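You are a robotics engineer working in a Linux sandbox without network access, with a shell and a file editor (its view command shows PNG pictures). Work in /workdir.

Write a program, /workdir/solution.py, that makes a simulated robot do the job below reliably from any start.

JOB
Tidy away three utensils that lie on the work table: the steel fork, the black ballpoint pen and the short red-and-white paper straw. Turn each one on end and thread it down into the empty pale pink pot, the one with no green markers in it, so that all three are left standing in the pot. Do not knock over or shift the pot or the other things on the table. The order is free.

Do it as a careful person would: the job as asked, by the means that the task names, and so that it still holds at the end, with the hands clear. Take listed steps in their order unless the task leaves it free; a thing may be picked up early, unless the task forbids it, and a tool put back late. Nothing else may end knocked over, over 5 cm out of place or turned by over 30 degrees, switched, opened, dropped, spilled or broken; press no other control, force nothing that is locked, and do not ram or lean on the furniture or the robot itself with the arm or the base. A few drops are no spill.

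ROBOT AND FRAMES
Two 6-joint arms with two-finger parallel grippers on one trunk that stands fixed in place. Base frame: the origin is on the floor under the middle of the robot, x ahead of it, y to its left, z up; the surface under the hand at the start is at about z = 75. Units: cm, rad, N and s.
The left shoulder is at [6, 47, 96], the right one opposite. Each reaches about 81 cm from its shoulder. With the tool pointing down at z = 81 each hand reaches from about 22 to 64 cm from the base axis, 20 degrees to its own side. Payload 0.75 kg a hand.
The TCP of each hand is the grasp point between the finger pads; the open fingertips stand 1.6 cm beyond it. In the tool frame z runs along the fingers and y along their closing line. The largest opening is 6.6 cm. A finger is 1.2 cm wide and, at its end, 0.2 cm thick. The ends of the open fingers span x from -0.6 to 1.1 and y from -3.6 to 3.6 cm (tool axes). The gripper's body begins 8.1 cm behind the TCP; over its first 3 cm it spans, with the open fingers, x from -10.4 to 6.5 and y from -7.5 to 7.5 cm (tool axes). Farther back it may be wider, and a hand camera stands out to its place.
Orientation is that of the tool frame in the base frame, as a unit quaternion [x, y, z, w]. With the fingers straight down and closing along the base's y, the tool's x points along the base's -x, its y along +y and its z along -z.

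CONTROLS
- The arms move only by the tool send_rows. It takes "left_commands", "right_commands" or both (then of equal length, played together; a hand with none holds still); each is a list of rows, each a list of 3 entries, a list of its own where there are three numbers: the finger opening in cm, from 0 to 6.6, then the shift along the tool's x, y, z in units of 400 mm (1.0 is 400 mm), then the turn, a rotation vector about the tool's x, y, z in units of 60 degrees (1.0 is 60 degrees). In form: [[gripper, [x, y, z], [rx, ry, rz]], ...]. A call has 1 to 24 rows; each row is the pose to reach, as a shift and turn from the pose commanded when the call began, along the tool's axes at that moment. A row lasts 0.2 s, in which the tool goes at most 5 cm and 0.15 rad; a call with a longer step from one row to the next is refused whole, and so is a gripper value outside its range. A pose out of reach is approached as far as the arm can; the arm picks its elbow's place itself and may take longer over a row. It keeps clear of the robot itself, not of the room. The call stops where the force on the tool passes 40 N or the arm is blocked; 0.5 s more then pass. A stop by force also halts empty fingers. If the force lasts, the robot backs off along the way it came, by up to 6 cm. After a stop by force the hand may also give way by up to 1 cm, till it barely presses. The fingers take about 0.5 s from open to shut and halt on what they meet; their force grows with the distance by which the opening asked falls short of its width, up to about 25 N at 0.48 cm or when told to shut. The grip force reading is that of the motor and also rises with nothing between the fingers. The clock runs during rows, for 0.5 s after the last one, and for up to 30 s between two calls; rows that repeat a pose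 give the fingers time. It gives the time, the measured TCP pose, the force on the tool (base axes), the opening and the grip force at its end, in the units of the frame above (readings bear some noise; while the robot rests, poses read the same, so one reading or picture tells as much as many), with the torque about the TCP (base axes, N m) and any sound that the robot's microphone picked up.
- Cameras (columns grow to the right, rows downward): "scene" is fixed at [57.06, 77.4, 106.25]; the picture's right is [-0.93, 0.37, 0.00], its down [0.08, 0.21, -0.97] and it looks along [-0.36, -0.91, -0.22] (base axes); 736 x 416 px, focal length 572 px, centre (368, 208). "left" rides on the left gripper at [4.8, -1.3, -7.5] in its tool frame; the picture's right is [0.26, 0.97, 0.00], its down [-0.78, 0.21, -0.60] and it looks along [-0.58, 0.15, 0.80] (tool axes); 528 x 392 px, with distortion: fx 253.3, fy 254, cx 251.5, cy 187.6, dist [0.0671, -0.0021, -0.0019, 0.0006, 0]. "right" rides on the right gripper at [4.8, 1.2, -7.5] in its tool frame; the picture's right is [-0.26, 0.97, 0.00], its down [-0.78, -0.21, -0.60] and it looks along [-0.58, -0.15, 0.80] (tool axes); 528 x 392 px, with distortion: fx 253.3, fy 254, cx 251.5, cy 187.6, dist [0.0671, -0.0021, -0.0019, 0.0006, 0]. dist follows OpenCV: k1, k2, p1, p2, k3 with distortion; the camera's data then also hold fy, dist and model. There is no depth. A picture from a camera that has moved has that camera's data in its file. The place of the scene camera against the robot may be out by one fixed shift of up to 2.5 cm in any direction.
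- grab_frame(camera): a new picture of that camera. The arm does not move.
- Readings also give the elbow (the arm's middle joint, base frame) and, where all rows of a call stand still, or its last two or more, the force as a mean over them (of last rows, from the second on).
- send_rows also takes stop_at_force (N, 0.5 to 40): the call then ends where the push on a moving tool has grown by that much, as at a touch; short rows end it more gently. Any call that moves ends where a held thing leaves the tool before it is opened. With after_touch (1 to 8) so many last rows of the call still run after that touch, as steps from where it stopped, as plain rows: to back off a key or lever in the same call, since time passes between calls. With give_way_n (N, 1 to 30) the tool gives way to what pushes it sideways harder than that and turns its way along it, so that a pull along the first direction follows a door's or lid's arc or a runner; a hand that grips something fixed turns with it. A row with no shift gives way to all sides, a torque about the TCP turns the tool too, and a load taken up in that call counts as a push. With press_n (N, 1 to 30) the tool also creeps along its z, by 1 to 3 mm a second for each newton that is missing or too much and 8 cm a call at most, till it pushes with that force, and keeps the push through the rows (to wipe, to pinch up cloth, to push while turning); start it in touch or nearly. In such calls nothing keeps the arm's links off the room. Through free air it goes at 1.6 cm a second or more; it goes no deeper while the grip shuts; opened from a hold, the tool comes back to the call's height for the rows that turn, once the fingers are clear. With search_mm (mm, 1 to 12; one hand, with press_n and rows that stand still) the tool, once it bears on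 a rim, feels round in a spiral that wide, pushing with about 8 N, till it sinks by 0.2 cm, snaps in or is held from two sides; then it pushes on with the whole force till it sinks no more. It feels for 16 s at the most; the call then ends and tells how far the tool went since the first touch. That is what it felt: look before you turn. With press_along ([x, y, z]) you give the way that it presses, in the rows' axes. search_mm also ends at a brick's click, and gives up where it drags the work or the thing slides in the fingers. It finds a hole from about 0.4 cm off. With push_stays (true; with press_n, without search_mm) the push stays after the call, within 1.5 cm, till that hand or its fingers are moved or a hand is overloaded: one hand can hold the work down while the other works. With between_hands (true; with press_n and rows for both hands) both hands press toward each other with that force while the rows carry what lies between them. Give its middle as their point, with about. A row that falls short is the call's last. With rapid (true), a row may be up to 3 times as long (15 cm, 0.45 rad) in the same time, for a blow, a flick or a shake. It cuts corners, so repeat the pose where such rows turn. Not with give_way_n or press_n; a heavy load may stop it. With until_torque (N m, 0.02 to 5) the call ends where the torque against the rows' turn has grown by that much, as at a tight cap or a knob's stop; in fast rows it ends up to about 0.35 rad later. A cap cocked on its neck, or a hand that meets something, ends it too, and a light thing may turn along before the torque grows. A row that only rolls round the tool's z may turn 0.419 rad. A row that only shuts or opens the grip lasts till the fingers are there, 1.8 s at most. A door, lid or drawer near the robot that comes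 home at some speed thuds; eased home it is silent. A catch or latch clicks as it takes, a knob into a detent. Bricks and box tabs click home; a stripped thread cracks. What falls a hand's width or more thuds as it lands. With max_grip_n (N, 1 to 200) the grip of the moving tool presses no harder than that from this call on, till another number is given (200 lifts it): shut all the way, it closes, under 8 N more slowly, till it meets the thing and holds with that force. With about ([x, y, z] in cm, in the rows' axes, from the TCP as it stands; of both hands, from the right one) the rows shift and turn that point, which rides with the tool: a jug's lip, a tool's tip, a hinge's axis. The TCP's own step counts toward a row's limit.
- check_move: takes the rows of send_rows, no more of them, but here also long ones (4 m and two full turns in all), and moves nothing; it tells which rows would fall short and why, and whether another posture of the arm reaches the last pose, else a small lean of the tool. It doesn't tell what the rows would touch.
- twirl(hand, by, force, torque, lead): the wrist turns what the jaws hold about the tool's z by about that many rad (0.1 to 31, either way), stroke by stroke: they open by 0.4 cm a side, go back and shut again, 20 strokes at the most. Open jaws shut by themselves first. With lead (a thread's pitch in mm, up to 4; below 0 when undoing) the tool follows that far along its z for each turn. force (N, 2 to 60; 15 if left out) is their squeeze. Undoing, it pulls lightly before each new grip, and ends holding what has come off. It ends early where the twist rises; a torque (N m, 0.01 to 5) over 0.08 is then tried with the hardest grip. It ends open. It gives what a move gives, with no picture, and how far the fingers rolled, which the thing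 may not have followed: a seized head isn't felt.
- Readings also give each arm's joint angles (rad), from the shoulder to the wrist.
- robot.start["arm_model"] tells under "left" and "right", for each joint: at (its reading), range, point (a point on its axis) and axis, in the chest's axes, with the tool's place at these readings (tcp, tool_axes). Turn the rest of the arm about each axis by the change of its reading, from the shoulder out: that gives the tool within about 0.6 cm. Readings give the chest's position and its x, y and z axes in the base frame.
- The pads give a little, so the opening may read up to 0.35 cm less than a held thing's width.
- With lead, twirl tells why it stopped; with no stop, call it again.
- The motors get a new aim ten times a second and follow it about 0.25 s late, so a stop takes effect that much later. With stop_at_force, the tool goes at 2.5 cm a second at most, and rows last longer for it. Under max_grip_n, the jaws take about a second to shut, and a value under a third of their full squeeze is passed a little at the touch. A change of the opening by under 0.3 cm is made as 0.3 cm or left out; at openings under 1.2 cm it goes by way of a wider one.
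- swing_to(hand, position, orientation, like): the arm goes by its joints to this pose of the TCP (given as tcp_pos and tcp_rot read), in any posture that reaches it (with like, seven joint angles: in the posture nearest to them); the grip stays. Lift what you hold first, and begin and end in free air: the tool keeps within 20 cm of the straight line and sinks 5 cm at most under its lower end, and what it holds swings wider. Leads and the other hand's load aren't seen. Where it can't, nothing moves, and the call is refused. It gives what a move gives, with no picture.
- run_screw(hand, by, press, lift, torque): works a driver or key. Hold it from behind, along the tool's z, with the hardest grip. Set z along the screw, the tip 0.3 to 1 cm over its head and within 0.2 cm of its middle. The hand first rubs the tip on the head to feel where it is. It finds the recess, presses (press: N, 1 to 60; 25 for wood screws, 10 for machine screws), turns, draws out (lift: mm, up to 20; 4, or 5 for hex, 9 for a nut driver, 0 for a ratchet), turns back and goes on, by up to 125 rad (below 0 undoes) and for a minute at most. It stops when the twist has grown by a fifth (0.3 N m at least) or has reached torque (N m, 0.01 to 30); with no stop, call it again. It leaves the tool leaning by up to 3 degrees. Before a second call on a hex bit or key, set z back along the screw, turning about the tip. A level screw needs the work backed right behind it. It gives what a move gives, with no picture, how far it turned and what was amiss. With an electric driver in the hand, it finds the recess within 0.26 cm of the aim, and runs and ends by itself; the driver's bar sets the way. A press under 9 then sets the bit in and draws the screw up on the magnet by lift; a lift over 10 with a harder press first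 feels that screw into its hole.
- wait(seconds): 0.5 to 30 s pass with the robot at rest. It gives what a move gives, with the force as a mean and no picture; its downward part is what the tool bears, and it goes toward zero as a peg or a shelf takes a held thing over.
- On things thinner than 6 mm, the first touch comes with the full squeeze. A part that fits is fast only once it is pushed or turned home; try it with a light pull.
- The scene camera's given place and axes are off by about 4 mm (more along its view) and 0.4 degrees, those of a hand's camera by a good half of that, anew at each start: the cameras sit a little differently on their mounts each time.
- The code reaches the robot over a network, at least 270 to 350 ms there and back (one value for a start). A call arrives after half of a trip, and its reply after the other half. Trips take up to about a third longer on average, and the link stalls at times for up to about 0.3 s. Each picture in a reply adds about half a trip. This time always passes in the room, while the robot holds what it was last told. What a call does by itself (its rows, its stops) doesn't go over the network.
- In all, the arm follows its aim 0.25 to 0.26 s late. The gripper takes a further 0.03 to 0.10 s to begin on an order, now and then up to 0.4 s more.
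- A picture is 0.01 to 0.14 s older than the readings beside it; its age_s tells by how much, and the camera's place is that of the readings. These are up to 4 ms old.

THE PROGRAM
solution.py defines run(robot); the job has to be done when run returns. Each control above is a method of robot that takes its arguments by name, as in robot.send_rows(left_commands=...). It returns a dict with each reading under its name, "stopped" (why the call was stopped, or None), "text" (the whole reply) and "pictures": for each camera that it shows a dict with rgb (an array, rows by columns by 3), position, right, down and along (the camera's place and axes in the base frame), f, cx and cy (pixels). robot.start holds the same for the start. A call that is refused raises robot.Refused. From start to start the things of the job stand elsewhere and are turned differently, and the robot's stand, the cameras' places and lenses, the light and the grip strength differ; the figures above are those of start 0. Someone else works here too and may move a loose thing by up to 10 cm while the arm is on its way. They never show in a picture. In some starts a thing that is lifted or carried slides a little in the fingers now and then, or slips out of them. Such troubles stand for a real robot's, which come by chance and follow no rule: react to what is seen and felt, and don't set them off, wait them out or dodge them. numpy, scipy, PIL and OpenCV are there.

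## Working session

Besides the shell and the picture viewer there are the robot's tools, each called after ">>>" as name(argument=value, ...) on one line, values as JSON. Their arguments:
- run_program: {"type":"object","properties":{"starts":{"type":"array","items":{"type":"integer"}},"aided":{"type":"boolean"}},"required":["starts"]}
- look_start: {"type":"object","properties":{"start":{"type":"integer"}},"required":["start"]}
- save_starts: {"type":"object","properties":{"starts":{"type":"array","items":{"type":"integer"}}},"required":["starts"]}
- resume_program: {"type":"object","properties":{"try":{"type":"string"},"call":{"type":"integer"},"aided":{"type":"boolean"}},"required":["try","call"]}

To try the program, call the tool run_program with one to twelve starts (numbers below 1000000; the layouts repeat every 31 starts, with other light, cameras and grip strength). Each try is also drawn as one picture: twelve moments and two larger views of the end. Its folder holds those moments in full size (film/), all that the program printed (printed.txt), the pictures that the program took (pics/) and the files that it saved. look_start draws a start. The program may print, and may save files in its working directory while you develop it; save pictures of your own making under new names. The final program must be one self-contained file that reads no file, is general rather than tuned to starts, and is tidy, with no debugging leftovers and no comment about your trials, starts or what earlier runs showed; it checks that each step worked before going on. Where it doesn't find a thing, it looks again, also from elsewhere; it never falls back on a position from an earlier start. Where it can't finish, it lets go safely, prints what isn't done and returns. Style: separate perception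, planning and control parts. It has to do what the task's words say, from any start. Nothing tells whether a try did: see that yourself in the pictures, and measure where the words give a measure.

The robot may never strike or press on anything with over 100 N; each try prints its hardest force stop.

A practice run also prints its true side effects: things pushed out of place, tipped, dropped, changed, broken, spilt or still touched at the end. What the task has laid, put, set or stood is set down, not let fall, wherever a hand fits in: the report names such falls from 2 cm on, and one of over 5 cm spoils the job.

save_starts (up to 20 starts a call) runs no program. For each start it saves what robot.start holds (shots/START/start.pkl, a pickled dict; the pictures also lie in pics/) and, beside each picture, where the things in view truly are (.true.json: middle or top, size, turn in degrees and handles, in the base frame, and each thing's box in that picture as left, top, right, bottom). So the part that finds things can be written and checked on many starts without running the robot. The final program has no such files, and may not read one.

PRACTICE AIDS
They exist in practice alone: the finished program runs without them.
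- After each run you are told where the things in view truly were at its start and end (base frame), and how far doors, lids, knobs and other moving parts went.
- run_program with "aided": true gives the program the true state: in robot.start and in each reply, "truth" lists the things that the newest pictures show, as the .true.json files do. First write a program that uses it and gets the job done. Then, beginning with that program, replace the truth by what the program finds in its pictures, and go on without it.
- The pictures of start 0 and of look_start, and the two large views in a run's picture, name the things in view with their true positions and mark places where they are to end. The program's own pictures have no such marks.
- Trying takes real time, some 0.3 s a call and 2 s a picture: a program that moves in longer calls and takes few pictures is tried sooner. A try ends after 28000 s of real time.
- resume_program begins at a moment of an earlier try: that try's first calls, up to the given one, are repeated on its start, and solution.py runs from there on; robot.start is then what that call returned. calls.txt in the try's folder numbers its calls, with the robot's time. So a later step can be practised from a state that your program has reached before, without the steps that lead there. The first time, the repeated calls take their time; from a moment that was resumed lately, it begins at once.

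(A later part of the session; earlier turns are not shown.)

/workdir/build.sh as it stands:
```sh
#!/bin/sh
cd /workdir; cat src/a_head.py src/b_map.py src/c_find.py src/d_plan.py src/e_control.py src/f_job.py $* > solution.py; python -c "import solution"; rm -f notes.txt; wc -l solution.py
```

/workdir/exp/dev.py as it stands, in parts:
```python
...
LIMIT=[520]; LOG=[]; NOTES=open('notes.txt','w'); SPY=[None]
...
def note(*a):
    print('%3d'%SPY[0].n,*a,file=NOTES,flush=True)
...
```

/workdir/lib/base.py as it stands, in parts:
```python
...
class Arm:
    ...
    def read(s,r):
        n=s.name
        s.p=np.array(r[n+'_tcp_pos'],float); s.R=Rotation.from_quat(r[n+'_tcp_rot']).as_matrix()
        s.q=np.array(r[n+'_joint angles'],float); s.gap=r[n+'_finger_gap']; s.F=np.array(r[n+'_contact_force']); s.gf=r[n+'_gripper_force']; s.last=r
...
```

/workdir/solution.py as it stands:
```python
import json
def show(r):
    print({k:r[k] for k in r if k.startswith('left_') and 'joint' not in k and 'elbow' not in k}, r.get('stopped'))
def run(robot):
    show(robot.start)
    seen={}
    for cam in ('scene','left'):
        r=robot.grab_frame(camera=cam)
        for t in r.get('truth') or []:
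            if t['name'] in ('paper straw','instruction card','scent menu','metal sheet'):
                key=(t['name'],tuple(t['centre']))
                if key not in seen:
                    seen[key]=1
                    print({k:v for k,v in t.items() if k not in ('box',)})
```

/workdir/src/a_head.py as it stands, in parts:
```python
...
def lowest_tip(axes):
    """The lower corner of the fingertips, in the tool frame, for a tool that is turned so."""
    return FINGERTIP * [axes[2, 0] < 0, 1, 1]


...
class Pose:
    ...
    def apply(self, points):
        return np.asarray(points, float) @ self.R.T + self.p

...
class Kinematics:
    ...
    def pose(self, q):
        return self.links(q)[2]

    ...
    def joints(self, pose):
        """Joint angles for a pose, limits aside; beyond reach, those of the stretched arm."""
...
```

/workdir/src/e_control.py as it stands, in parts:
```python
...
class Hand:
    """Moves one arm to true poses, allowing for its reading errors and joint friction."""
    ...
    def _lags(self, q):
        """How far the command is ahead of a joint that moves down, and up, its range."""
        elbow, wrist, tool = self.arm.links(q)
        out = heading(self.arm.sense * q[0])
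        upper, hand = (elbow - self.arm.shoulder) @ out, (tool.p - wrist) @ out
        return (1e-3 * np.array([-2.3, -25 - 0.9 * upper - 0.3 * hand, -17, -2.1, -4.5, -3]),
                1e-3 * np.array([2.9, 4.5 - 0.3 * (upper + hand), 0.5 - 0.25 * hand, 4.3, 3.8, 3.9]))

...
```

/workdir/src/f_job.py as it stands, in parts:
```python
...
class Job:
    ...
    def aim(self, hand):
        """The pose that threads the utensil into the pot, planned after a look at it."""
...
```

```bash
cd /workdir && cat > exp/stop50.py <<'E'
LIMIT[0]=70
_nudge=Hand.nudge
def nudge(self,aim,**k):
    _nudge(self,aim,**k); tip=lowest_tip(self.read_pose.R); low,high=self._lags(self.q)
    note('    nudge tipz read %.3f true %.3f aim %.3f'%(self.read_pose.apply(tip)[2],self.pose.apply(tip)[2],self.aim.apply(tip)[2]),'lead',1e3*(self.arm.joints(self.aim)-self.q),'low',1e3*low,'high',1e3*high,'F',SPY[0].last[self.side+'_contact_force'])
Hand.nudge=nudge
_line=Hand.line
def line(self,*g,**k):
    _line(self,*g,**k); tip=lowest_tip(self.read_pose.R); low,high=self._lags(self.q)
    note('    line  tipz read %.3f true %.3f aim %.3f goal %.3f'%(self.read_pose.apply(tip)[2],self.pose.apply(tip)[2],self.aim.apply(tip)[2],g[-1].apply(tip)[2]),'lead',1e3*(self.arm.joints(self.aim)-self.q),'F',SPY[0].last[self.side+'_contact_force'])
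Hand.line=line
E
./build.sh exp/dev.py exp/stop50.py; ls runs/*/notes.txt | wc -l; grep -h "touch" runs/03[5-9]*/notes.txt runs/04*/notes.txt 2>/dev/null | wc -l;  grep -h "touch" runs/04*/notes.txt | head -12 | cut -c1-220
```

```text
1943 solution.py
151
35
 54   touch [-0.04 -0.29 -0.1  -0.16 -0.06 -0.02  0.    0.  ] ease [0.17 0.03 0.01] F [-14.5, 6.4, 3.4] miss [ 0.63 -0.08  0.22]
 85   touch [-0.04 -0.16 -0.1  -0.15 -0.14 -0.16 -0.03 -0.01  0.  ] back [-0.02  0.01  0.  ] F [-3.2, 3.5, 5.8] miss [ 0.27 -0.36 -0.23]
118   touch [-0.21 -0.11 -0.15 -0.19 -0.07 -0.19 -0.2   0.01 -0.01 -0.  ] back [-0.01 -0.01 -0.01] F [-3.0, -2.2, 4.5] miss [-0.04  0.2  -0.39]
 51   touch [-0.14 -0.15 -0.13  0.06 -0.05 -0.01] ease [ 0.24 -0.16  0.17] F [7.6, -5.3, 2.8] miss [ 0.48 -0.45  0.4 ]
 80   touch [-0.17 -0.04 -0.16 -0.04  0.    0.  ] back [ 0.09 -0.03  0.02] F [-1.1, 2.9, 3.2] miss [ 0.62 -0.08  0.18]
110   touch [-0.08 -0.15 -0.09 -0.09 -0.19  0.01 -0.    0.01] back [-0.01 -0.02 -0.01] F [-6.0, -6.4, 3.8] miss [0.23 0.36 0.1 ]
146   touch [-0.19  0.01 -0.26 -0.14 -0.    0.   -0.01] back [-0.    0.   -0.01] F [-1.2, -0.7, 5.9] miss [-0.   -0.11 -0.14]
 52   touch [-0.15  0.01 -0.09 -0.02 -0.    0.03] ease [0.11 0.04 0.  ] F [2.6, -2.2, 3.5] miss [ 0.18 -0.13 -0.01]
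 85   touch [-0.1  -0.14 -0.13 -0.16 -0.13  0.    0.   -0.01] back [-0.01  0.    0.  ] F [-10.0, 1.9, 7.8] miss [ 0.42 -0.1  -0.15]
114   touch [-0.1  -0.12 -0.33 -0.42 -0.09  0.    0.01  0.  ] back [ 0.01 -0.12  0.01] F [-0.7, 2.0, 4.1] miss [-0.05 -0.42 -0.02]
153   touch [-0.09 -0.03 -0.1  -0.14 -0.16  0.    0.    0.  ] back [0.   0.01 0.  ] F [-8.1, 7.6, 4.7] miss [ 0.26 -0.13 -0.22]
 69   touch [-0.22  0.02 -0.06 -0.23 -0.2  -0.1   0.02 -0.06 -0.01  0.    0.  ] back [0.01 0.01 0.01] F [-9.2, 7.4, 4.3] miss [ 0.46 -0.47 -0.06]
```

>>> run_program(starts=[424])

```text
start 424: the program crashed; ended at 147 s after 71 calls; force stops 0; side effects: none; picture: runs/053_start424/film.png
truly, at the start (base frame, cm): fork middle [45.1, -8.5, 75.8], turned 0.0 degrees; pot top [27.5, 6.8, 75.7], turned -180.0 degrees; ballpoint pen middle [32.8, 21.5, 75.4], turned 20.0 degrees; paper straw middle [62.3, 14.3, 75.6], turned -159.0 degrees; pen pot middle [27.5, 6.8, 79.4], turned -180.0 degrees; used glove middle [54.1, 24.8, 76.4]; scent menu middle [57.0, 24.7, 75.1], turned -88.0 degrees; metal sheet middle [58.3, 17.4, 75.0], turned -89.0 degrees; record card middle [54.8, -3.6, 75.1], turned -88.0 degrees; instruction card middle [58.5, 11.3, 75.2], turned -90.0 degrees; scent menu middle [59.0, 12.0, 75.1], turned -91.0 degrees; jigger middle [67.3, -5.3, 79.3], turned -90.0 degrees; scent strip middle [68.2, 9.1, 75.2], turned 95.0 degrees; mixing glass middle [74.1, 24.6, 83.2], turned -90.0 degrees; ink pad middle [51.0, 52.5, 75.8], turned -90.0 degrees; spray button middle [67.5, -29.4, 85.4], slid to -0.0 (shut 0.0, open 0.4)
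truly, at the end (base frame, cm): fork middle [45.1, -8.5, 75.8], turned 0.0 degrees; pot top [27.5, 6.8, 75.7], turned -180.0 degrees; ballpoint pen middle [32.8, 21.5, 75.4], turned 20.0 degrees; pen pot middle [27.5, 6.8, 79.4], turned -180.0 degrees; used glove middle [54.2, 24.8, 76.4]; scent menu middle [57.1, 24.6, 75.1], turned -88.0 degrees; metal sheet middle [58.3, 17.4, 75.0], turned -89.0 degrees; instruction card middle [58.7, 11.2, 75.2], turned -90.0 degrees; scent menu middle [59.2, 11.9, 75.1], turned -91.0 degrees; record card middle [54.8, -3.6, 75.1], turned -88.0 degrees; scent strip middle [68.3, 9.0, 75.2], turned 95.0 degrees; mixing glass middle [74.1, 24.6, 83.2], turned -90.0 degrees; two-wick candle jar middle [77.8, 12.4, 79.7], turned -50.0 degrees
truly, parts that move: spray button slides from 0 (shut) to 4 (open) mm: -0 at the start, -0 to -0 on the way, -0 at the end; dial turns from 0 (shut) to 355 (open) degrees: 0 at the start, 0 to 0 on the way, 0 at the end
too long
```

```bash
cd /workdir && cp keep/solution_v6.py solution.py; cut -c1-260 runs/053_start424/notes.txt | sed -n 1,40p; sed -n 36,50p runs/053_start424/calls.txt | tr '\n' ';'
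```

```text
 35   lying straw [0.75 0.75] [62.73 13.8 ] None
 35   lying pen [1.   1.   0.69] [33.44 21.37] None
 35   lying fork [0.61 0.41 0.38] [45.38 -8.54] None
 35   pot [1.   0.56 0.48] [28.14  6.65] None
 38   pot [1.] [28.19  6.69] None
 40   lying straw [1.05 1.05] [62.51 13.66] None
 40 grasp straw  left lean 35 cant 0 skew 0 cost 5.4
 42     line  tipz read 76.733 true 76.978 aim 77.446 goal 77.300 lead [  0.91 -14.07  10.   -14.13 -14.38  11.59] F [-4.7, 2.3, 4.9]
 43     nudge tipz read 76.555 true 76.776 aim 79.776 lead [  1.05 -55.18   8.56  -9.15  -7.25   5.28] low [ -2.3  -52.35 -17.    -2.1   -4.5   -3.  ] high [ 2.9  -5.47 -0.56  4.3   3.8   3.9 ] F [15.3, -12.5, -7.7]
 44     nudge tipz read 76.934 true 77.173 aim 80.161 lead [  1.18 -54.8    5.13  -0.74  -0.74  -2.07] low [ -2.3  -52.24 -17.    -2.1   -4.5   -3.  ] high [ 2.9  -5.41 -0.54  4.3   3.8   3.9 ] F [20.2, -16.6, -8.0]
 45   presence 1.10
 46     line  tipz read 75.584 true 75.822 aim 76.380 goal 75.700 lead [  3.08  -3.09 -16.73  -7.88   1.86   4.84] F [-15.1, 12.5, 5.4]
 47     nudge tipz read 75.514 true 75.666 aim 76.230 lead [  3.08  -2.31 -19.04  -6.73   7.85   2.5 ] low [ -2.3 -52.6 -17.   -2.1  -4.5  -3. ] high [ 2.9  -5.6  -0.62  4.3   3.8   3.9 ] F [-2.6, 1.0, 4.4]
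 48     nudge tipz read 75.364 true 75.564 aim 76.080 lead [  3.08  -1.52 -19.4   -5.57   7.86   1.14] low [ -2.3  -52.62 -17.    -2.1   -4.5   -3.  ] high [ 2.9  -5.61 -0.62  4.3   3.8   3.9 ] F [-4.4, 5.1, 3.8]
 49     nudge tipz read 75.194 true 75.399 aim 75.930 lead [  3.08  -1.7  -19.8   -4.42   7.89   0.78] low [ -2.3  -52.65 -17.    -2.1   -4.5   -3.  ] high [ 2.9  -5.61 -0.62  4.3   3.8   3.9 ] F [-4.1, 4.9, 4.1]
 50     nudge tipz read 75.094 true 75.280 aim 75.780 lead [  3.08  -0.87 -20.23  -5.26   8.94   2.4 ] low [ -2.3  -52.67 -17.    -2.1   -4.5   -3.  ] high [ 2.9  -5.63 -0.63  4.3   3.8   3.9 ] F [-4.2, 3.4, 5.1]
 51     nudge tipz read 74.894 true 75.092 aim 75.630 lead [  3.08  -1.02 -20.71  -6.1    7.     2.01] low [ -2.3  -52.68 -17.    -2.1   -4.5   -3.  ] high [ 2.9  -5.62 -0.61  4.3   3.8   3.9 ] F [-7.6, 5.5, 4.9]
 52     nudge tipz read 74.874 true 75.129 aim 75.480 lead [  3.08   1.86 -21.22  -3.93   9.08   1.62] low [ -2.3 -52.7 -17.   -2.1  -4.5  -3. ] high [ 2.9  -5.64 -0.64  4.3   3.8   3.9 ] F [-2.4, 2.0, 4.9]
 53     nudge tipz read 74.855 true 75.070 aim 75.330 lead [  1.08   2.75 -19.78  -4.77   7.18   3.21] low [ -2.3  -52.72 -17.    -2.1   -4.5   -3.  ] high [ 2.9  -5.65 -0.64  4.3   3.8   3.9 ] F [-13.4, 9.5, 7.4]
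 54     nudge tipz read 74.845 true 75.110 aim 75.180 lead [  1.08   5.66 -20.38  -1.6    6.3    4.79] low [ -2.3  -52.73 -17.    -2.1   -4.5   -3.  ] high [ 2.9  -5.66 -0.65  4.3   3.8   3.9 ] F [-17.5, 14.8, 9.7]
 55     nudge tipz read 74.906 true 75.076 aim 76.261 lead [  1.08 -16.72  -9.55  -9.64   2.71   2.87] low [ -2.3  -52.82 -17.    -2.1   -4.5   -3.  ] high [ 2.9  -5.73 -0.69  4.3   3.8   3.9 ] F [1.9, -3.0, 2.3]
 55   touch [-0.07 -0.15 -0.17 -0.1  -0.2  -0.02 -0.02 -0.01] ease [ 0.2  -0.18  0.06] F [1.9, -3.0, 2.3] miss [ 0.3  -0.59 -0.02]
 56   closed 0.66
 57     line  tipz read 77.776 true 78.029 aim 81.157 goal 78.205 lead [  1.08 -54.92   0.48  -0.73   1.83   1.19] F [11.3, -10.0, -7.6]
 60    carry gap 0.66
 60   pot [0.92] [28.15  6.66] None
 60   insert turn -0 lean 39
 61     line  tipz read 91.936 true 92.224 aim 92.093 goal 92.353 lead [ 4.87 -4.61  3.17 -6.12 -1.01  1.97] F [1.9, -3.2, 6.5]
 62     line  tipz read 83.975 true 84.049 aim 84.150 goal 84.153 lead [ 1.23 -7.24  7.11 -6.6  -7.32  5.83] F [0.6, -5.2, 6.0]
 64     line  tipz read 90.462 true 90.600 aim 92.344 goal 90.493 lead [  0.99 -36.23 -14.7   -1.94   0.92   2.88] F [1.2, 2.1, -9.3]
 66   pot [0.97 0.35] [28.19  6.62] None
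 68   pot [0.94 0.42 0.38] [28.18  6.62] None
 68   standing straw 0.95 [29.35  6.37 80.31] None
 70   lying pen [0.9  0.9  0.81] [33.38 21.43] None
 70 grasp pen  left lean 40 cant 0 skew 0 cost 1.7
36 79.2 s send_rows;37 83.6 s send_rows;38 83.9 s grab_frame;39 88.5 s send_rows;40 88.7 s grab_frame;41 91.0 s send_rows;42 92.4 s send_rows;43 94.2 s send_rows;44 95.4 s send_rows;45 95.7 s grab_frame;46 98.3 s send_rows;47 99.5 s send_rows;48 100.7 s send_rows;49 101.9 s send_rows;50 103.0 s send_rows;
```

```bash
cd /workdir && cat > lib/touches.py <<'E'
import glob,re,sys,numpy as np
rows=[]
for f in sorted(glob.glob('runs/*/notes.txt')):
    run=int(f.split('/')[1][:3])
    if run<int(sys.argv[1]): continue
    L=open(f).read().split('\n'); g=None
    for i,l in enumerate(L):
        m=re.search(r'grasp (\w+).*?(left|right) lean (-?\d+)',l)
        if m: g=m.groups()
        if ' lay ' in l: g=('lay','','0')
        m=re.search(r'touch \[(.*?)\] (ease|back) \[(.*?)\] F (\[.*?\]) miss \[(.*?)\]',l)
        if m and g:
            st=np.array(m.group(1).split(),float); miss=np.array(m.group(5).split(),float)
            c=[x for x in L[i+1:i+3] if 'closed' in x]
            rows.append((f.split('/')[1],g,st,m.group(2),float(m.group(3).split()[2]),miss[2],float(c[0].split()[-1]) if c else None))
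print(len(rows))
for kind in ('straw','pen','fork','lay'):
    for mode in ('ease','back'):
        z=np.array([r[5] for r in rows if r[1][0]==kind and r[3]==mode])
        if len(z): print(kind,mode,len(z),np.round(np.percentile(z,[0,5,25,50,75,95,100]),2))
import collections
print('steps',sorted(collections.Counter(len(r[2]) for r in rows).items()))
# stalls followed by further movement
runs=collections.Counter()
for r in rows:
    s=0
    for d in r[2]:
        if -d>0.35*0.15: runs[s]+=1; s=0
        else: s+=1
print('stall runs before a move',runs)
for r in rows:
    if len(r[2])<=4 or r[5]>0.45: print(r)
E
python lib/touches.py 20 | cut -c1-220
```

```text
441
straw ease 81 [-0.35 -0.13 -0.01  0.13  0.23  0.55  0.89]
straw back 8 [-0.26 -0.25 -0.19 -0.08 -0.07  0.05  0.11]
pen ease 4 [-0.81 -0.81 -0.8  -0.78 -0.55 -0.02  0.11]
pen back 71 [-1.16 -0.63 -0.2  -0.11 -0.03  0.09  0.19]
fork ease 12 [-0.5  -0.36 -0.18 -0.1  -0.02  0.01  0.02]
fork back 192 [-0.91 -0.39 -0.27 -0.2  -0.15 -0.03  0.15]
lay ease 13 [-0.04  0.01  0.21  0.3   0.38  0.57  0.67]
lay back 60 [-0.36 -0.33 -0.2  -0.15  0.24  0.66  1.24]
steps [(3, 5), (4, 10), (5, 17), (6, 47), (7, 81), (8, 79), (9, 80), (10, 74), (11, 40), (12, 5), (13, 2), (31, 1)]
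stall runs before a move Counter({0: 1877, 1: 208, 2: 18})
('020_start75', ('lay', '', '0'), array([-0.07, -0.04, -0.02, -0.01]), 'back', 0.01, np.float64(0.02), None)
('021_start63', ('lay', '', '0'), array([-0.05, -0.07,  0.02,  0.  , -0.02]), 'back', -0.0, np.float64(0.52), None)
('021_start69', ('lay', '', '0'), array([-0.02, -0.03, -0.08, -0.13, -0.22, -0.12, -0.21, -0.16, -0.03,
       -0.16, -0.22, -0.17, -0.15, -0.26, -0.11,  0.02, -0.29, -0.16,
        0.02, -0.23,  0.01, -0.11, -0.21, -0.13, -0.2 , -0.17, -0.17,
       -0.08,  0.  , -0.01, -0.01]), 'back', 0.05, np.float64(0.82), None)
('021_start69', ('lay', '', '0'), array([-0.2 , -0.02, -0.01, -0.02]), 'back', 0.01, np.float64(0.59), None)
('021_start71', ('lay', '', '0'), array([-0.15,  0.  ,  0.  , -0.02]), 'back', 0.05, np.float64(0.85), None)
('021_start73', ('lay', '', '0'), array([-0.12, -0.1 ,  0.  ,  0.  ,  0.  ]), 'back', 0.0, np.float64(0.59), None)
('021_start73', ('lay', '', '0'), array([-0.04, -0.01,  0.01]), 'back', -0.0, np.float64(0.65), None)
('021_start73', ('lay', '', '0'), array([-0.1 , -0.04, -0.16,  0.  , -0.01, -0.01]), 'back', 0.01, np.float64(0.51), None)
('021_start73', ('lay', '', '0'), array([-0.01, -0.  , -0.01]), 'back', -0.01, np.float64(1.24), None)
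('021_start73', ('lay', '', '0'), array([-0.04, -0.15, -0.09, -0.01,  0.02, -0.01]), 'back', 0.03, np.float64(0.47), None)
('021_start73', ('lay', '', '0'), array([-0.17, -0.09, -0.1 , -0.06,  0.  ,  0.01,  0.  ]), 'back', 0.01, np.float64(0.63), None)
('023_start98', ('fork', 'left', '25'), array([-0.14,  0.  , -0.01,  0.  ]), 'ease', 0.04, np.float64(-0.09), 0.81)
('024_start104', ('straw', 'left', '30'), array([-0.01,  0.  , -0.02]), 'ease', 0.05, np.float64(0.46), 0.68)
('025_start105', ('fork', 'left', '-20'), array([-0.31, -0.02,  0.  , -0.01]), 'back', 0.01, np.float64(-0.04), None)
('026_start127', ('straw', 'left', '25'), array([-0.27, -0.02,  0.  , -0.  ]), 'ease', 0.04, np.float64(0.07), 0.66)
('033_start0', ('lay', '', '0'), array([-0.1 ,  0.  , -0.  , -0.01]), 'ease', 0.01, np.float64(0.31), None)
('033_start0', ('lay', '', '0'), array([-0.44, -0.13,  0.  ,  0.  , -0.03]), 'ease', 0.08, np.float64(0.46), None)
('033_start0', ('lay', '', '0'), array([-0.01, -0.01, -0.01]), 'ease', 0.07, np.float64(0.5), None)
('033_start0', ('straw', 'left', '10'), array([-0.29, -0.  , -0.01,  0.  ]), 'ease', 0.0, np.float64(0.2), 0.7)
('033_start11', ('lay', '', '0'), array([-0.04, -0.01, -0.04]), 'ease', 0.02, np.float64(0.38), None)
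('033_start11', ('straw', 'left', '35'), array([-0.08, -0.19, -0.18, -0.03, -0.03,  0.  ]), 'ease', 0.11, np.float64(0.48), 0.66)
('033_start11', ('lay', '', '0'), array([-0.03, -0.12, -0.02,  0.  ,  0.  ]), 'ease', 0.14, np.float64(0.67), None)
('033_start28', ('lay', '', '0'), array([-0.2 , -0.01,  0.  , -0.  ]), 'ease', 0.01, np.float64(0.16), None)
('034_start128', ('straw', 'left', '23'), array([-0.13, -0.2 , -0.26, -0.05, -0.14, -0.01,  0.  ]), 'ease', -0.02, np.float64(0.64), 0.65)
('034_start159', ('straw', 'left', '23'), array([-0.01, -0.04, -0.24, -0.35,  0.01,  0.  ]), 'ease', -0.05, np.float64(0.48), 0.66)
('034_start190', ('straw', 'left', '23'), array([-0.04, -0.22, -0.21, -0.07, -0.01,  0.  ]), 'ease', -0.02, np.float64(0.57), 0.63)
('034_start314', ('straw', 'left', '23'), array([-0.01, -0.1 , -0.18, -0.2 , -0.05, -0.02]), 'ease', 0.01, np.float64(0.56), 0.63)
('034_start35', ('straw', 'left', '23'), array([-0.23, -0.2 , -0.2 ,  0.01, -0.22, -0.02, -0.01]), 'ease', -0.01, np.float64(0.51), 0.68)
('034_start4', ('straw', 'left', '23'), array([-0.22, -0.09, -0.3 , -0.04, -0.11,  0.01, -0.02]), 'ease', -0.03, np.float64(0.55), 0.65)
('034_start66', ('straw', 'left', '23'), array([-0.17, -0.09,  0.03, -0.03]), 'ease', -0.01, np.float64(0.89), 0.67)
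```

```bash
cd /workdir && cat src/a_head.py src/b_map.py src/c_find.py src/d_plan.py src/e_control.py src/f_job.py > solution.py && cat >> solution.py <<'E'
def run(robot):
    np.set_printoptions(suppress=True, precision=2, linewidth=200)
    r=robot.start
    def show(r):
        P=Pose(np.array(r['left_tcp_pos']),Rotation.from_quat(r['left_tcp_rot']).as_matrix())
        print('tip',P.apply(lowest_tip(P.R)),'q',r['left_joint angles'],'F',r['left_contact_force']); return P
    P=show(r)
    for k in range(11):
        d=(P.R.T@np.array([0,0,-0.15])/40).tolist()
        show(robot.send_rows(left_commands=[[3.0,d,[0,0,0]]]*2))
E
sed -n 140,294p src/a_head.py
```

```text
    return np.array([[1, 0, 0], [0, c, -s], [0, s, c]])


def rot_y(a):
    c, s = math.cos(a), math.sin(a)
    return np.array([[c, 0, s], [0, 1, 0], [-s, 0, c]])


def rot_z(a):
    c, s = math.cos(a), math.sin(a)
    return np.array([[c, -s, 0], [s, c, 0], [0, 0, 1]])


def tool_axes(facing, lean, cant=0.0):
    """Fingers down, the camera looking toward `facing`; `lean` tips the fingers that way, `cant` to its left."""
    return rot_z(facing) @ rot_x(cant) @ rot_y(-lean) @ np.diag([-1.0, 1.0, -1.0])


def lowest_tip(axes):
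    """The lower corner of the fingertips, in the tool frame, for a tool that is turned so."""
    return FINGERTIP * [axes[2, 0] < 0, 1, 1]


@dataclass
class Pose:
    p: np.ndarray
    R: np.ndarray

    def apply(self, points):
        return np.asarray(points, float) @ self.R.T + self.p

    def local(self, points):
        return (np.asarray(points, float) - self.p) @ self.R

    def then(self, other):
        return Pose(self.apply(other.p), self.R @ other.R)

    def inverse(self):
        return Pose(-self.p @ self.R, self.R.T)

    def shifted(self, by):
        return Pose(self.p + by, self.R)

    def toward(self, other, share):
        turn = rotvec(self.R.T @ other.R)
        return Pose(self.p + share * (other.p - self.p), self.R @ rot(share * turn))

    def apart(self, other):
        """Distance and angle to another pose."""
        cosine = (np.sum(self.R * other.R) - 1) / 2
        return np.linalg.norm(other.p - self.p), math.acos(min(1.0, max(-1.0, cosine)))


@dataclass
class Rod:
    """A utensil's place, in the base frame or, when held, in the tool frame."""
    kind: Kind
    foot: np.ndarray
    head: np.ndarray

    @classmethod
    def lying(cls, kind, middle, angle):
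        """On the table, its head toward that azimuth."""
        middle = np.array([middle[0], middle[1], SURFACE_Z + kind.rise(0)])
        return cls(kind, middle - heading(angle) * kind.length / 2, middle + heading(angle) * kind.length / 2)

    @property
    def middle(self):
        return (self.foot + self.head) / 2

    @property
    def footward(self):
        return unit(self.foot - self.head)

    def points(self, count=12):
        return np.linspace(self.foot, self.head, count)

    def on_table(self):
        """Laid flat below where it is."""
        return Rod.lying(self.kind, self.middle, azimuth(self.head - self.foot))

    def reversed(self):
        return Rod(self.kind, self.head, self.foot)

    def shifted(self, by):
        return Rod(self.kind, self.foot + by, self.head + by)

    def carried_by(self, pose):
        return Rod(self.kind, pose.apply(self.foot), pose.apply(self.head))

    def distance(self, points):
        """From points to its axis."""
        span = self.head - self.foot
        share = np.clip((points - self.foot) @ span / (span @ span), 0, 1)
        return np.linalg.norm(points - self.foot - share[..., None] * span, axis=-1)


class Kinematics:
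    """Closed-form model of one arm, elbow up. Joint vectors have six entries."""

    LINK_TO_TOOL = np.array([[0.0, 0, 1], [0, 1, 0], [-1, 0, 0]])
    JOINTS = [0, 1, 3, 4, 5, 6]

    def __init__(self, start, side):
        model = start["arm_model"][side]
        points = np.array(model["point"])
        at = np.array(model["at"])[self.JOINTS]
        self.low, self.high = np.array(model["range"])[self.JOINTS].T
        self.low[4] = 0.15          # a straighter wrist could turn over
        self.sense = model["axis"][0][2]
        self.shoulder = points[1] + start["chest position"]
        upper, fore = points[3] - points[1], points[5] - points[3]
        self.upper, self.fore = np.linalg.norm(upper), np.linalg.norm(fore)
        self.hand = np.linalg.norm(model["tcp"] - points[5])
        out = heading(self.sense * at[0])
        self.upper_zero = math.atan2(upper @ out, upper[2]) - at[1]
        self.fore_zero = math.atan2(-fore[2], fore @ out) - at[1] - at[2]

    def links(self, q):
        """Elbow, wrist and tool pose."""
        waist = rot_z(self.sense * q[0])
        rise, dip = q[1] + self.upper_zero, q[1] + q[2] + self.fore_zero
        elbow = self.shoulder + waist @ [math.sin(rise), 0, math.cos(rise)] * self.upper
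        wrist = elbow + waist @ [math.cos(dip), 0, -math.sin(dip)] * self.fore
        axes = (waist @ rot_y(dip) @ rot_x(self.sense * q[3]) @ rot_y(q[4])
                @ rot_x(self.sense * q[5]) @ self.LINK_TO_TOOL)
        return elbow, wrist, Pose(wrist + self.hand * axes[:, 2], axes)

    def pose(self, q):
        return self.links(q)[2]

    def stretch(self, pose):
        """How far the wrist is short of the arm's full reach."""
        wrist = pose.p - self.hand * pose.R[:, 2] - self.shoulder
        return self.upper + self.fore - np.linalg.norm(wrist)

    def joints(self, pose):
        """Joint angles for a pose, limits aside; beyond reach, those of the stretched arm."""
        wrist = pose.p - self.hand * pose.R[:, 2] - self.shoulder
        waist, out = azimuth(wrist), math.hypot(wrist[0], wrist[1])
        span = np.linalg.norm(wrist)
        cosine = (self.upper ** 2 + span ** 2 - self.fore ** 2) / (2 * self.upper * span)
        rise = math.atan2(out, wrist[2]) - math.acos(min(1.0, cosine))
        dip = math.atan2(self.upper * math.cos(rise) - wrist[2], out - self.upper * math.sin(rise))
        rest = (rot_z(waist) @ rot_y(dip)).T @ pose.R @ self.LINK_TO_TOOL.T
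        shoulder = rise - self.upper_zero
        return np.array([self.sense * waist, shoulder, dip - self.fore_zero - shoulder,
                         self.sense * math.atan2(rest[1, 0], -rest[2, 0]),
                         math.acos(min(1.0, max(-1.0, rest[0, 0]))),
                         self.sense * math.atan2(rest[0, 1], rest[0, 2])])

    def slack(self, q):
        """Least distance of the joints from their limits and from a straight elbow."""
        return min((q - self.low).min(), (self.high - q).min(), q[2] - 0.42)
```

>>> resume_program(try="048_start424", call=44)

```text
start 424: the program ran to its end; ended at 109 s after 11 calls; force stops 0; side effects: card steps is still touched; picture: runs/054_start424/film.png
truly, at the start (base frame, cm): fork middle [45.1, -8.5, 75.8], turned 0.0 degrees; pot top [27.5, 6.8, 75.7], turned -180.0 degrees; ballpoint pen middle [32.8, 21.5, 75.4], turned 20.0 degrees; paper straw middle [62.3, 14.3, 75.6], turned -159.0 degrees; pen pot middle [27.5, 6.8, 79.4], turned -180.0 degrees; used glove middle [54.1, 24.8, 76.4]; scent menu middle [57.0, 24.7, 75.1], turned -88.0 degrees; metal sheet middle [58.3, 17.4, 75.0], turned -89.0 degrees; record card middle [54.8, -3.6, 75.1], turned -88.0 degrees; instruction card middle [58.5, 11.3, 75.2], turned -90.0 degrees; scent menu middle [59.0, 12.0, 75.1], turned -91.0 degrees; jigger middle [67.3, -5.3, 79.3], turned -90.0 degrees; scent strip middle [68.2, 9.1, 75.2], turned 95.0 degrees; mixing glass middle [74.1, 24.6, 83.2], turned -90.0 degrees; ink pad middle [51.0, 52.5, 75.8], turned -90.0 degrees; spray button middle [67.5, -29.4, 85.4], slid to -0.0 (shut 0.0, open 0.4)
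truly, at the end (base frame, cm): fork middle [45.1, -8.5, 75.8], turned 0.0 degrees; pot top [27.5, 6.8, 75.7], turned -180.0 degrees; ballpoint pen middle [32.8, 21.5, 75.4], turned 20.0 degrees; paper straw middle [62.4, 14.3, 75.6], turned -159.0 degrees; scent menu middle [59.2, 12.0, 75.1], turned -91.0 degrees; instruction card middle [58.6, 11.3, 75.2], turned -90.0 degrees; metal sheet middle [58.4, 17.4, 75.0], turned -89.0 degrees; scent strip middle [68.3, 9.1, 75.2], turned 95.0 degrees; scent menu middle [57.1, 24.7, 75.1], turned -88.0 degrees; used glove middle [54.2, 24.8, 76.4]; scent strip middle [72.7, 8.2, 75.0], turned 98.0 degrees; record card middle [54.8, -3.6, 75.1], turned -88.0 degrees; wick middle [77.0, 12.1, 81.8], turned -90.0 degrees; two-wick candle jar middle [77.8, 12.4, 79.7], turned -50.0 degrees; mixing glass middle [74.1, 24.6, 83.2], turned -90.0 degrees; wick middle [79.0, 13.3, 81.3], turned -90.0 degrees
truly, parts that move: spray button slides from 0 (shut) to 4 (open) mm: -0 at the start, -0 to -0 on the way, -0 at the end
tip [59.13 14.3  75.37] q [0.712, 1.079, 0.0, 0.864, -0.606, 1.037, 1.401] F [6.0, -4.9, 2.1]
tip [59.11 14.19 75.38] q [0.712, 1.079, 0.0, 0.864, -0.606, 1.035, 1.403] F [1.2, -0.2, 3.1]
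tip [59.15 14.15 75.36] q [0.712, 1.079, 0.0, 0.866, -0.607, 1.03, 1.407] F [1.3, -1.5, 4.6]
tip [59.17 14.14 75.32] q [0.714, 1.079, 0.0, 0.866, -0.609, 1.028, 1.408] F [4.8, -4.9, 3.5]
tip [59.14 14.18 75.06] q [0.714, 1.082, 0.0, 0.867, -0.609, 1.025, 1.412] F [4.9, -3.1, 4.0]
tip [59.14 14.17 75.02] q [0.714, 1.084, 0.0, 0.867, -0.611, 1.023, 1.412] F [3.5, -3.6, 3.5]
tip [59.12 14.14 74.86] q [0.714, 1.084, 0.0, 0.873, -0.614, 1.018, 1.415] F [9.2, -6.7, 3.3]
tip [59.16 14.13 74.85] q [0.714, 1.084, 0.0, 0.873, -0.616, 1.014, 1.417] F [5.6, -6.3, 5.7]
tip [59.17 14.13 74.85] q [0.714, 1.086, 0.0, 0.873, -0.618, 1.014, 1.417] F [-0.4, -1.2, 6.8]
tip [59.18 14.13 74.84] q [0.714, 1.086, 0.0, 0.873, -0.62, 1.014, 1.417] F [-4.1, 1.1, 8.0]
tip [59.25 14.1  74.85] q [0.714, 1.087, 0.0, 0.871, -0.621, 1.014, 1.417] F [-10.6, 8.1, 9.0]
tip [59.27 14.09 74.85] q [0.714, 1.087, 0.0, 0.869, -0.623, 1.012, 1.417] F [-12.8, 10.2, 10.9]
```

```bash
cd /workdir && for r in 046_start408 047_start421 048_start431; do echo $r; grep -n -B7 -A1 swing_to runs/$r/calls.txt | sed 's/^[0-9]*[-:]//' | tail -n +4 | tr '\n' ';'; echo; done; sed -n 1,365p src/d_plan.py
```

```text
046_start408
-;73 158.6 s send_rows;74 159.8 s send_rows;75 161.1 s send_rows;76 162.3 s send_rows;77 163.6 s send_rows;78 165.0 s send_rows;79 167.8 s send_rows;80 168.9 s swing_to;81 173.1 s send_rows;
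047_start421
-;117 234.6 s send_rows;118 237.0 s send_rows;119 242.8 s send_rows;120 246.1 s send_rows;121 246.4 s grab_frame;122 248.3 s send_rows;123 249.7 s send_rows;124 250.8 s swing_to;125 256.6 s send_rows;
048_start431
-;114 236.3 s send_rows;115 238.9 s send_rows;116 241.0 s send_rows;117 246.1 s send_rows;118 246.5 s grab_frame;119 248.4 s send_rows;120 249.7 s send_rows;121 250.7 s swing_to;122 256.0 s send_rows;-;155 305.6 s send_rows;156 308.1 s send_rows;157 310.1 s send_rows;158 315.2 s send_rows;159 315.6 s grab_frame;160 317.5 s send_rows;161 318.7 s send_rows;162 319.8 s swing_to;163 325.1 s send_rows;


# ============================================================================
# Planning
# ============================================================================

def box_points(xs, ys, zs, spacing=1.5):
    return np.array(list(itertools.product(
        *(np.linspace(low, high, math.ceil((high - low) / spacing) + 1) for low, high in (xs, ys, zs)))))


BODY = np.vstack([box_points((-3.0, 3.0), (-7.5, 7.5), (-10.5, -7.5)),        # rail
                  box_points((3.5, 6.5), (-2.8, 2.8), (-10.5, -7.2)),         # camera
                  box_points((-10.4, -4.4), (-2.8, 2.8), (-14.0, -8.1), 3),   # block opposite
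                  box_points((-3.5, 3.5), (-3.5, 3.5), (-23.0, -13.0), 3.5)])  # wrist
SKEWS = np.radians([0, -10, 10, -20, 20, -30, 30, -40, 40])
CANTS = np.radians([0, -8, 8, -15, 15, -21, 21])


@functools.lru_cache(maxsize=None)
def finger_points(gap):
    """Points on both fingers and between them, in the tool frame."""
    hulls = finger_hulls(gap)
    edges = np.vstack([np.linspace(hulls[0][:4], hulls[0][4:], 7).reshape(-1, 3), hulls[2], hulls[4]])
    return np.vstack([edges * [1, share, 1] for share in (1, 0.4, -0.4, -1)])


def shortfall(value, wanted):
    return max(0.0, 1 - value / wanted) ** 2


@dataclass
class Scene:
    """What is known of the table."""
    pot: np.ndarray = None                          # middle of the rim
    lying: dict = field(default_factory=dict)       # rods by kind
    standing: dict = field(default_factory=dict)
    clutter: np.ndarray = None                      # over TableMap.AREA: where there is no bare table
    elbow_room: np.ndarray = None                   # and the distance to what may be tall

    def set_clutter(self, covered, tall):
        """Take in the clutter masks, without the utensils, the pot and its shadow."""
        x, y = TableMap.AREA.mesh()
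        tall = tall & (np.hypot(x - self.pot[0], y - self.pot[1]) > 13)
        for rod in self.lying.values():
            tall &= rod.distance(np.dstack([x, y, np.full_like(x, SURFACE_Z)])) > 2.5
        self.clutter = covered
        self.elbow_room = cv2.distanceTransform(np.uint8(~tall), cv2.DIST_L2, 5) * TableMap.AREA.cell

    def clearance(self, points, ignore=None):
        """Least distance from points to the robot's stand, the pot and the utensils."""
        nearest = np.hypot(np.maximum(points[:, 0] - PLINTH_FRONT_X, 0),
                           np.maximum(points[:, 2] - PLINTH_TOP_Z, 0))
        for x, y, radius in COLUMNS:
            nearest = np.minimum(nearest, np.hypot(points[:, 0] - x, points[:, 1] - y) - radius)
        if self.pot is not None:
            radius = np.hypot(*(points - self.pot)[:, :2].T)
            across = np.maximum(np.maximum(radius - POT_RADIUS, POT_BORE - radius), 0)
            nearest = np.minimum(nearest, np.hypot(across, np.maximum(points[:, 2] - POT_RIM_Z, 0)))
        for rod in [*self.lying.values(), *self.standing.values()]:
            if rod.kind != ignore:
                nearest = np.minimum(nearest, rod.distance(points) - rod.kind.radius)
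        return nearest.min()

    def hides(self, rod, eye):
        """Whether other things cover much of a lying rod's place, seen from a point."""
        return np.mean([self.clearance(np.linspace(point, eye, 40), rod.kind) < 0.8 for point in rod.points()]) > 0.3

    def hand_clearance(self, pose, gap, ignore=None):
        body = pose.apply(BODY)
        if np.any(self.covered(body) & (body[:, 2] < CLUTTER_Z + 0.6)):
            return 0.0
        return min(self.clearance(np.vstack([body, pose.apply(finger_points(gap))]), ignore),
                   body[:, 2].min() - TABLE_Z)

    def covered(self, points):
        if self.clutter is None:
            return np.zeros(len(points), bool)
        return TableMap.AREA.lookup(self.clutter, points)

    def room(self, points):
        """Least distance from points to whatever may be tall."""
        if self.elbow_room is None:
            return math.inf
        return np.hypot(TableMap.AREA.lookup(self.elbow_room, points), np.maximum(points[:, 2] - TALL_Z, 0)).min()

    def crowding(self, pose):
        """The cost of having the hand's body low over other things, or close to tall ones."""
        body = pose.apply(BODY)
        overhang = np.mean(self.covered(body) * np.clip((TABLE_Z + 18 - body[:, 2]) / 12, 0, 1))
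        return 6 * overhang + 20 * shortfall(self.room(body), 5.0)

    def move_pot(self, centre):
        """Put the pot, with what stands in it, where it is seen."""
        self.standing = {kind: rod.shifted(centre - self.pot) for kind, rod in self.standing.items()}
        self.pot = centre

    def summit(self):
        """Height of the pot with what stands in it."""
        return max([POT_RIM_Z] + [rod.head[2] for rod in self.standing.values()])


@dataclass
class Move:
    """A pose for one hand, the utensil's place in that hand, and how awkward it is."""
    side: str
    pose: Pose
    cargo: Rod
    cost: float


class Planner:
    EMPTY_FLOOR = TABLE_Z + 18      # lowest point of an empty hand on its way
    LADEN_FLOOR = TABLE_Z + 11      # and of a hand with its utensil
    FOOT_GAP = 0.9                  # between foot and pot floor when the fingers open
    SHIFT_COST = 7.0                # of laying a utensil somewhere else first
    SHIFT_LEANS = (-30, -20, -10, 0, 5, 10, 20, 30, 40)

    def __init__(self, table, scene):
        self.table, self.scene = table, scene

    def slack(self, side, *poses):
        arm = self.table.arms[side]
        return min(arm.slack(self.table.readings(side, pose)) for pose in poses)

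    def outward(self, side, point):
        return azimuth(point - self.table.arms[side].shoulder)

    def within_reach(self, side, pose):
        """The pose, drawn toward the shoulder if it lies too far out."""
        arm = self.table.arms[side]
        for _ in range(30):
            if arm.stretch(pose) > 1.5:
                break
            pose = pose.shifted(-heading(self.outward(side, pose.p - arm.hand * pose.R[:, 2])))
        return pose

    # ---- grasps ----

    def grasp(self, side, rod, lean, hold=None, backward=False, skew=0.0, cant=0.0):
        """Fingertips on the surface astride a lying rod, leaning toward its foot.

        With a skew the fingers stand askew to the rod and turn it as they close; with a cant
        the hand is tipped about the rod's axis.
        """
        kind = rod.kind
        hold = hold or kind.hold
        along = azimuth(rod.footward)
        spot = rod.foot - hold * heading(along) - kind.rise(0) * UP
        axes = tool_axes(along + skew + math.pi * backward, lean, cant)
        pose = Pose(spot - axes @ lowest_tip(axes), axes)
        foot = spot + hold * heading(along + skew) + kind.rise(0) * UP
        cargo = Rod(kind, foot, foot + kind.length * unit(spot + kind.rise(hold) * UP - foot))
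        cost = self._stance_cost(side, pose, kind)
        if skew:                                    # the swinging rod may shove the pot
            pot = np.r_[self.scene.pot[:2], rod.foot[2]]
            cost += 4 * kind.stiffness * max(0, min(rod.distance(pot), POT_RADIUS + 2) - cargo.distance(pot))
        return Move(side, pose, cargo.carried_by(pose.inverse()), cost)

    def _twists(self, rod):
        """The skews and cants to choose from for a lying rod, as (cost, skew, cant); the cheapest first.

        Fingers that turn a rod also press it down, so a card beneath it may turn along.
        """
        kind = rod.kind
        drag = 12 * self.scene.covered(rod.points()).mean() ** 2
        return sorted((1.5 * bool(skew) + kind.stiffness * (skew / rad(15)) ** 2 + drag * abs(skew) / rad(10)
                       + 4 * bool(cant) + (cant / rad(8)) ** 2, skew, cant)
                      for skew, cant in itertools.product(SKEWS, CANTS if kind.reversible else CANTS[:1]))

    def _ranked(self, rod, styles):
        """Yields the possible grasps of a rod with their styles, the cheapest first.

        A style is a cost followed by the leading arguments of `grasp`.
        """
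        twists, pool = self._twists(rod), []
        for (toll, skew, cant), (bound, *_) in zip(twists, twists[1:] + [(math.inf,)]):
            for cost, *style in styles:
                grasp = self.grasp(*style, skew=skew, cant=cant)
                grasp.cost += cost + toll
                if grasp.cost < math.inf:
                    pool.append((grasp, style))
            pool.sort(key=lambda entry: entry[0].cost)
            while pool and pool[0][0].cost < bound:
                yield pool.pop(0)

    def lift(self, pose, cargo):
        """Poses that raise a grasped rod, drawing it out from under the plinth first."""
        rod = cargo.carried_by(pose)
        under = PLINTH_FRONT_X + 1.5 - min(rod.foot[0], rod.head[0])
        if under <= 0:
            return [pose.shifted(3 * UP)]
        out = under * heading(0)
        return [pose.shifted(0.4 * UP), pose.shifted(out + 0.4 * UP), pose.shifted(out + 3 * UP)]

    def _stance_cost(self, side, pose, kind):
        slack = self.slack(side, pose, pose.shifted(4 * UP))
        clearance = self.scene.hand_clearance(pose, kind.opening, ignore=kind) if slack > 0.01 else 0
        if clearance < 0.6:
            return math.inf
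        return 14 * shortfall(clearance, 3.5) + 4 * shortfall(slack, 0.3) + self.scene.crowding(pose)

    def pick(self, rod):
        """The grasp that is best together with the insertion it leads to; its cost is that of both."""
        rods = [rod, rod.reversed()] if rod.kind.reversible else [rod]
        styles = [(((lean - 35) / 20) ** 2, side, way, rad(lean))
                  for side, way, lean in itertools.product(SIDES, rods, range(40, 4, -5))]
        best, onward = None, {}
        for grasp, (side, _, lean) in self._ranked(rod, styles):
            if best and grasp.cost >= best.cost:
                break
            if (side, lean) not in onward:
                onward[side, lean] = self.insertion(side, grasp.cargo)
            if onward[side, lean]:
                grasp.cost += onward[side, lean].cost
                best = grasp if not best or grasp.cost < best.cost else best
        return best

    def fetch(self, rod):
        """The grasp to make, with a set-down pose if the rod has to be laid elsewhere first; or None."""
        grasp = self.pick(rod)
        if grasp is None or grasp.cost > self.SHIFT_COST + 4:
            shift = self.shift(rod)
            if shift and (grasp is None or shift[0].cost < grasp.cost):
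                return shift
        return grasp and (grasp, None)

    def shift(self, rod):
        """A grasp and a set-down that bring the rod to a better place, or None."""
        kind = rod.kind
        holds = (0.5, 0.3, 0.7) if kind.reversible else (kind.hold / kind.length, 0.42, 0.3)
        usual = {side: self.insertion(side, self.grasp(side, rod, rad(35)).cargo) for side in SIDES}
        usual = {side: move.cost for side, move in usual.items() if move}
        best = None
        for side in SIDES if usual else ():
            styles = [(((lean - 10) / 40) ** 2 + 4 * abs(hold - holds[0]),
                       side, rod, rad(lean), hold * kind.length, backward)
                      for lean, hold, backward in itertools.product(self.SHIFT_LEANS, holds, (False, True))]
            grasp, style = next(self._ranked(rod, styles), (None, None))
            for cost, place in self._free_places(rod) if grasp else ():
                cost += grasp.cost + self.SHIFT_COST
                if best and cost + min(usual.values()) >= best[0].cost:
                    break
                set_down = self.grasp(side, place, *style[2:])
                cost += set_down.cost
                if cost < math.inf:
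                    cost += min(self.grasp(other, place, rad(35)).cost + usual[other] for other in usual)
                if cost < (best[0].cost if best else math.inf):
                    best = replace(grasp, cost=cost), set_down.pose
        return best

    def _free_places(self, rod):
        """Places on the bare table between the arms for a rod, as (cost, rod), the nearest first."""
        kind, places = rod.kind, []
        for dx, dy, turn in itertools.product(range(-24, 25, 4), range(-36, 37, 4), range(-180, 180, 30)):
            place = Rod.lying(kind, rod.middle + (dx, dy, 0), azimuth(-rod.footward) + rad(turn))
            places.append((math.hypot(dx, dy) / 12 + abs(turn) / 120, place))
        for cost, place in sorted(places, key=lambda entry: entry[0]):
            points = place.points()
            if (np.abs(points[:, 1]).max() < COLUMNS[1][1] and not self.scene.covered(points).any()
                    and self.scene.clearance(points, ignore=kind) > 4 and self.scene.room(points) > 8):
                yield cost, place

    # ---- insertions ----

    def insertion(self, side, cargo):
        """The best pose with the utensil threaded into the pot, or None.

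        The fingers lean toward the pot from its side; the utensil's head leans away from them.
        """
        scene, kind = self.scene, cargo.kind
        down = cargo.footward
        crook = math.atan2(-down[0], down[2])
        depth = POT_RIM_Z - POT_FLOOR_Z
        best = None
        for turn, tilt in itertools.product(np.radians(sorted(range(-180, 180, 15), key=abs)),
                                            np.radians([16, 10, 22, 28])):
            lean = crook - tilt
            if not 0 <= lean <= rad(60):
                continue
            axes = tool_axes(turn + math.pi, -lean)
            slant = axes @ down
            centred = scene.pot + slant * (depth - self.FOOT_GAP) / -slant[2] * [0.5, 0.5, 1]
            middle = Pose(centred - axes @ cargo.foot, axes)
            base_cost = (((tilt - rad(16)) / rad(10)) ** 2 + (max(0, lean - rad(42)) / rad(10)) ** 2
                         + (turn / rad(70)) ** 2)
            if best and base_cost >= best.cost:
                continue
            outside = self.hover(middle, cargo), self.standoff(side, middle, cargo)
            slack = self.slack(side, middle, *outside)
            if slack < 0.03 or min(scene.hand_clearance(pose, 1.0, kind) for pose in outside) < 2:
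                continue
            base_cost += 4 * shortfall(slack, 0.3)
            for ahead, aside in itertools.product((0, -0.6, 0.6), (0, -0.7, 0.7, -1.4, 1.4)):
                pose = middle.shifted(ahead * heading(turn) + aside * heading(turn + math.pi / 2))
                rod = cargo.carried_by(pose)
                inside = np.linspace(rod.foot, rod.foot - slant * depth / -slant[2], 10)
                to_wall = POT_BORE - kind.radius - np.hypot(*(inside - scene.pot)[:, :2].T).max()
                to_others = min([other.distance(rod.points(20)[2:]).min() - other.kind.radius - kind.radius
                                 for other in scene.standing.values()], default=9.0)
                cost = base_cost + 8 * shortfall(to_wall, 1.8) + 3 * shortfall(to_others, 1.0)
                if to_wall < 0.3 or (best and cost >= best.cost):
                    continue
                clearance = scene.hand_clearance(pose, kind.release, ignore=kind)
                cost += 10 * shortfall(clearance, 1.6) + scene.crowding(pose)
                if clearance > 0.1 and (not best or cost < best.cost):
                    best = Move(side, pose, cargo, cost)
        return best

    def hover(self, pose, cargo, height=None):
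        """The pose drawn back along the utensil until its foot is at that height, or over everything."""
        rod = cargo.carried_by(pose)
        height = height or self.scene.summit() + 1.8
        return pose.shifted(rod.footward * (height - rod.foot[2]) / rod.footward[2])

    def standoff(self, side, pose, cargo, target=None):
        """Near the pot, from where the camera sees its place, or another target, beside the utensil."""
        target = self.scene.pot if target is None else target
        axes = tool_axes(azimuth(pose.R[:, 2]) + math.pi, -rad(25))
        eye = self.table.mount(side).p
        sight = axes @ (np.array([1.6, math.copysign(3.5, eye[1]), 1.6]) - eye)
        height = self.scene.summit() + 2.5 + (axes @ (eye - cargo.foot))[2]
        return Pose(target + sight * (height - POT_RIM_Z) / sight[2] - axes @ eye, axes)

    # ---- looks and routes ----

    def look(self, side, point, facing, tilts=(15, 30, 45, 55), distances=(22, 26, 31)):
        """A pose from which the camera sees the point between the open fingertips, or None."""
        mount = self.table.mount(side)
        sight = unit(FINGERTIP - mount.p)
        dip = math.atan2(-sight[0], sight[2])
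        for swing, tilt, distance in itertools.product((0, -20, 20, -45, 45, -90, 90, 180), tilts, distances):
            axes = tool_axes(facing + rad(swing), rad(tilt) - dip)
            pose = Pose(point - axes @ (mount.p + distance * sight), axes)
            if (self.slack(side, pose) > 0.08 and self.lowest(pose) > TABLE_Z + 6
                    and self.scene.hand_clearance(pose, OPEN) > 3):
                return pose
        return None

    @staticmethod
    def outline(pose, cargo=None):
        parts = [BODY, finger_points(1.0), cargo.points()] if cargo else [BODY, finger_points(OPEN)]
        return pose.apply(np.vstack(parts))

    def lowest(self, pose, cargo=None):
        return self.outline(pose, cargo)[:, 2].min()

    def clear_above(self, side, pose, cargo=None):
        """The pose raised until hand and utensil are over the pot and all in it."""
        return self.within_reach(side, pose.shifted(max(0, self.scene.summit() + 2 - self.lowest(pose, cargo)) * UP))

    def route(self, side, begin, goal, cargo=None, floor=None):
        """Joint stops that lead up from one pose, across, and down to another."""
        floor = floor or (self.LADEN_FLOOR if cargo else self.EMPTY_FLOOR)
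        for extra in range(0, 19, 3):
            tops = [self.within_reach(side, pose.shifted(max(0, floor + extra - self.lowest(pose, cargo)) * UP))
                    for pose in (begin, goal)]
            ends = [self.table.readings(side, pose) for pose in tops]
            outlines = [self.outline(self.table.true_pose(side, q), cargo) for q in np.linspace(*ends, 25)]
            if all(points[:, 2].min() > floor - 1.5 and min(self.scene.clearance(points), self.scene.room(points)) > 1.8
                   for points in outlines):
                break
        rise = [begin.toward(tops[0], share) for share in (0.25, 0.5, 0.75, 1)]
        fall = [tops[1].toward(goal, share) for share in (0, 0.25, 0.5, 0.75, 1)]
        return [self.table.readings(side, pose) for pose in rise + fall]
```

```bash
cd /workdir && cat > solution.py <<'E'
def run(robot):
    r=robot.start
    print({k:r[k] for k in r if k.startswith('right_')}, r.get('stopped'))
E
```

```text
(no output)
```

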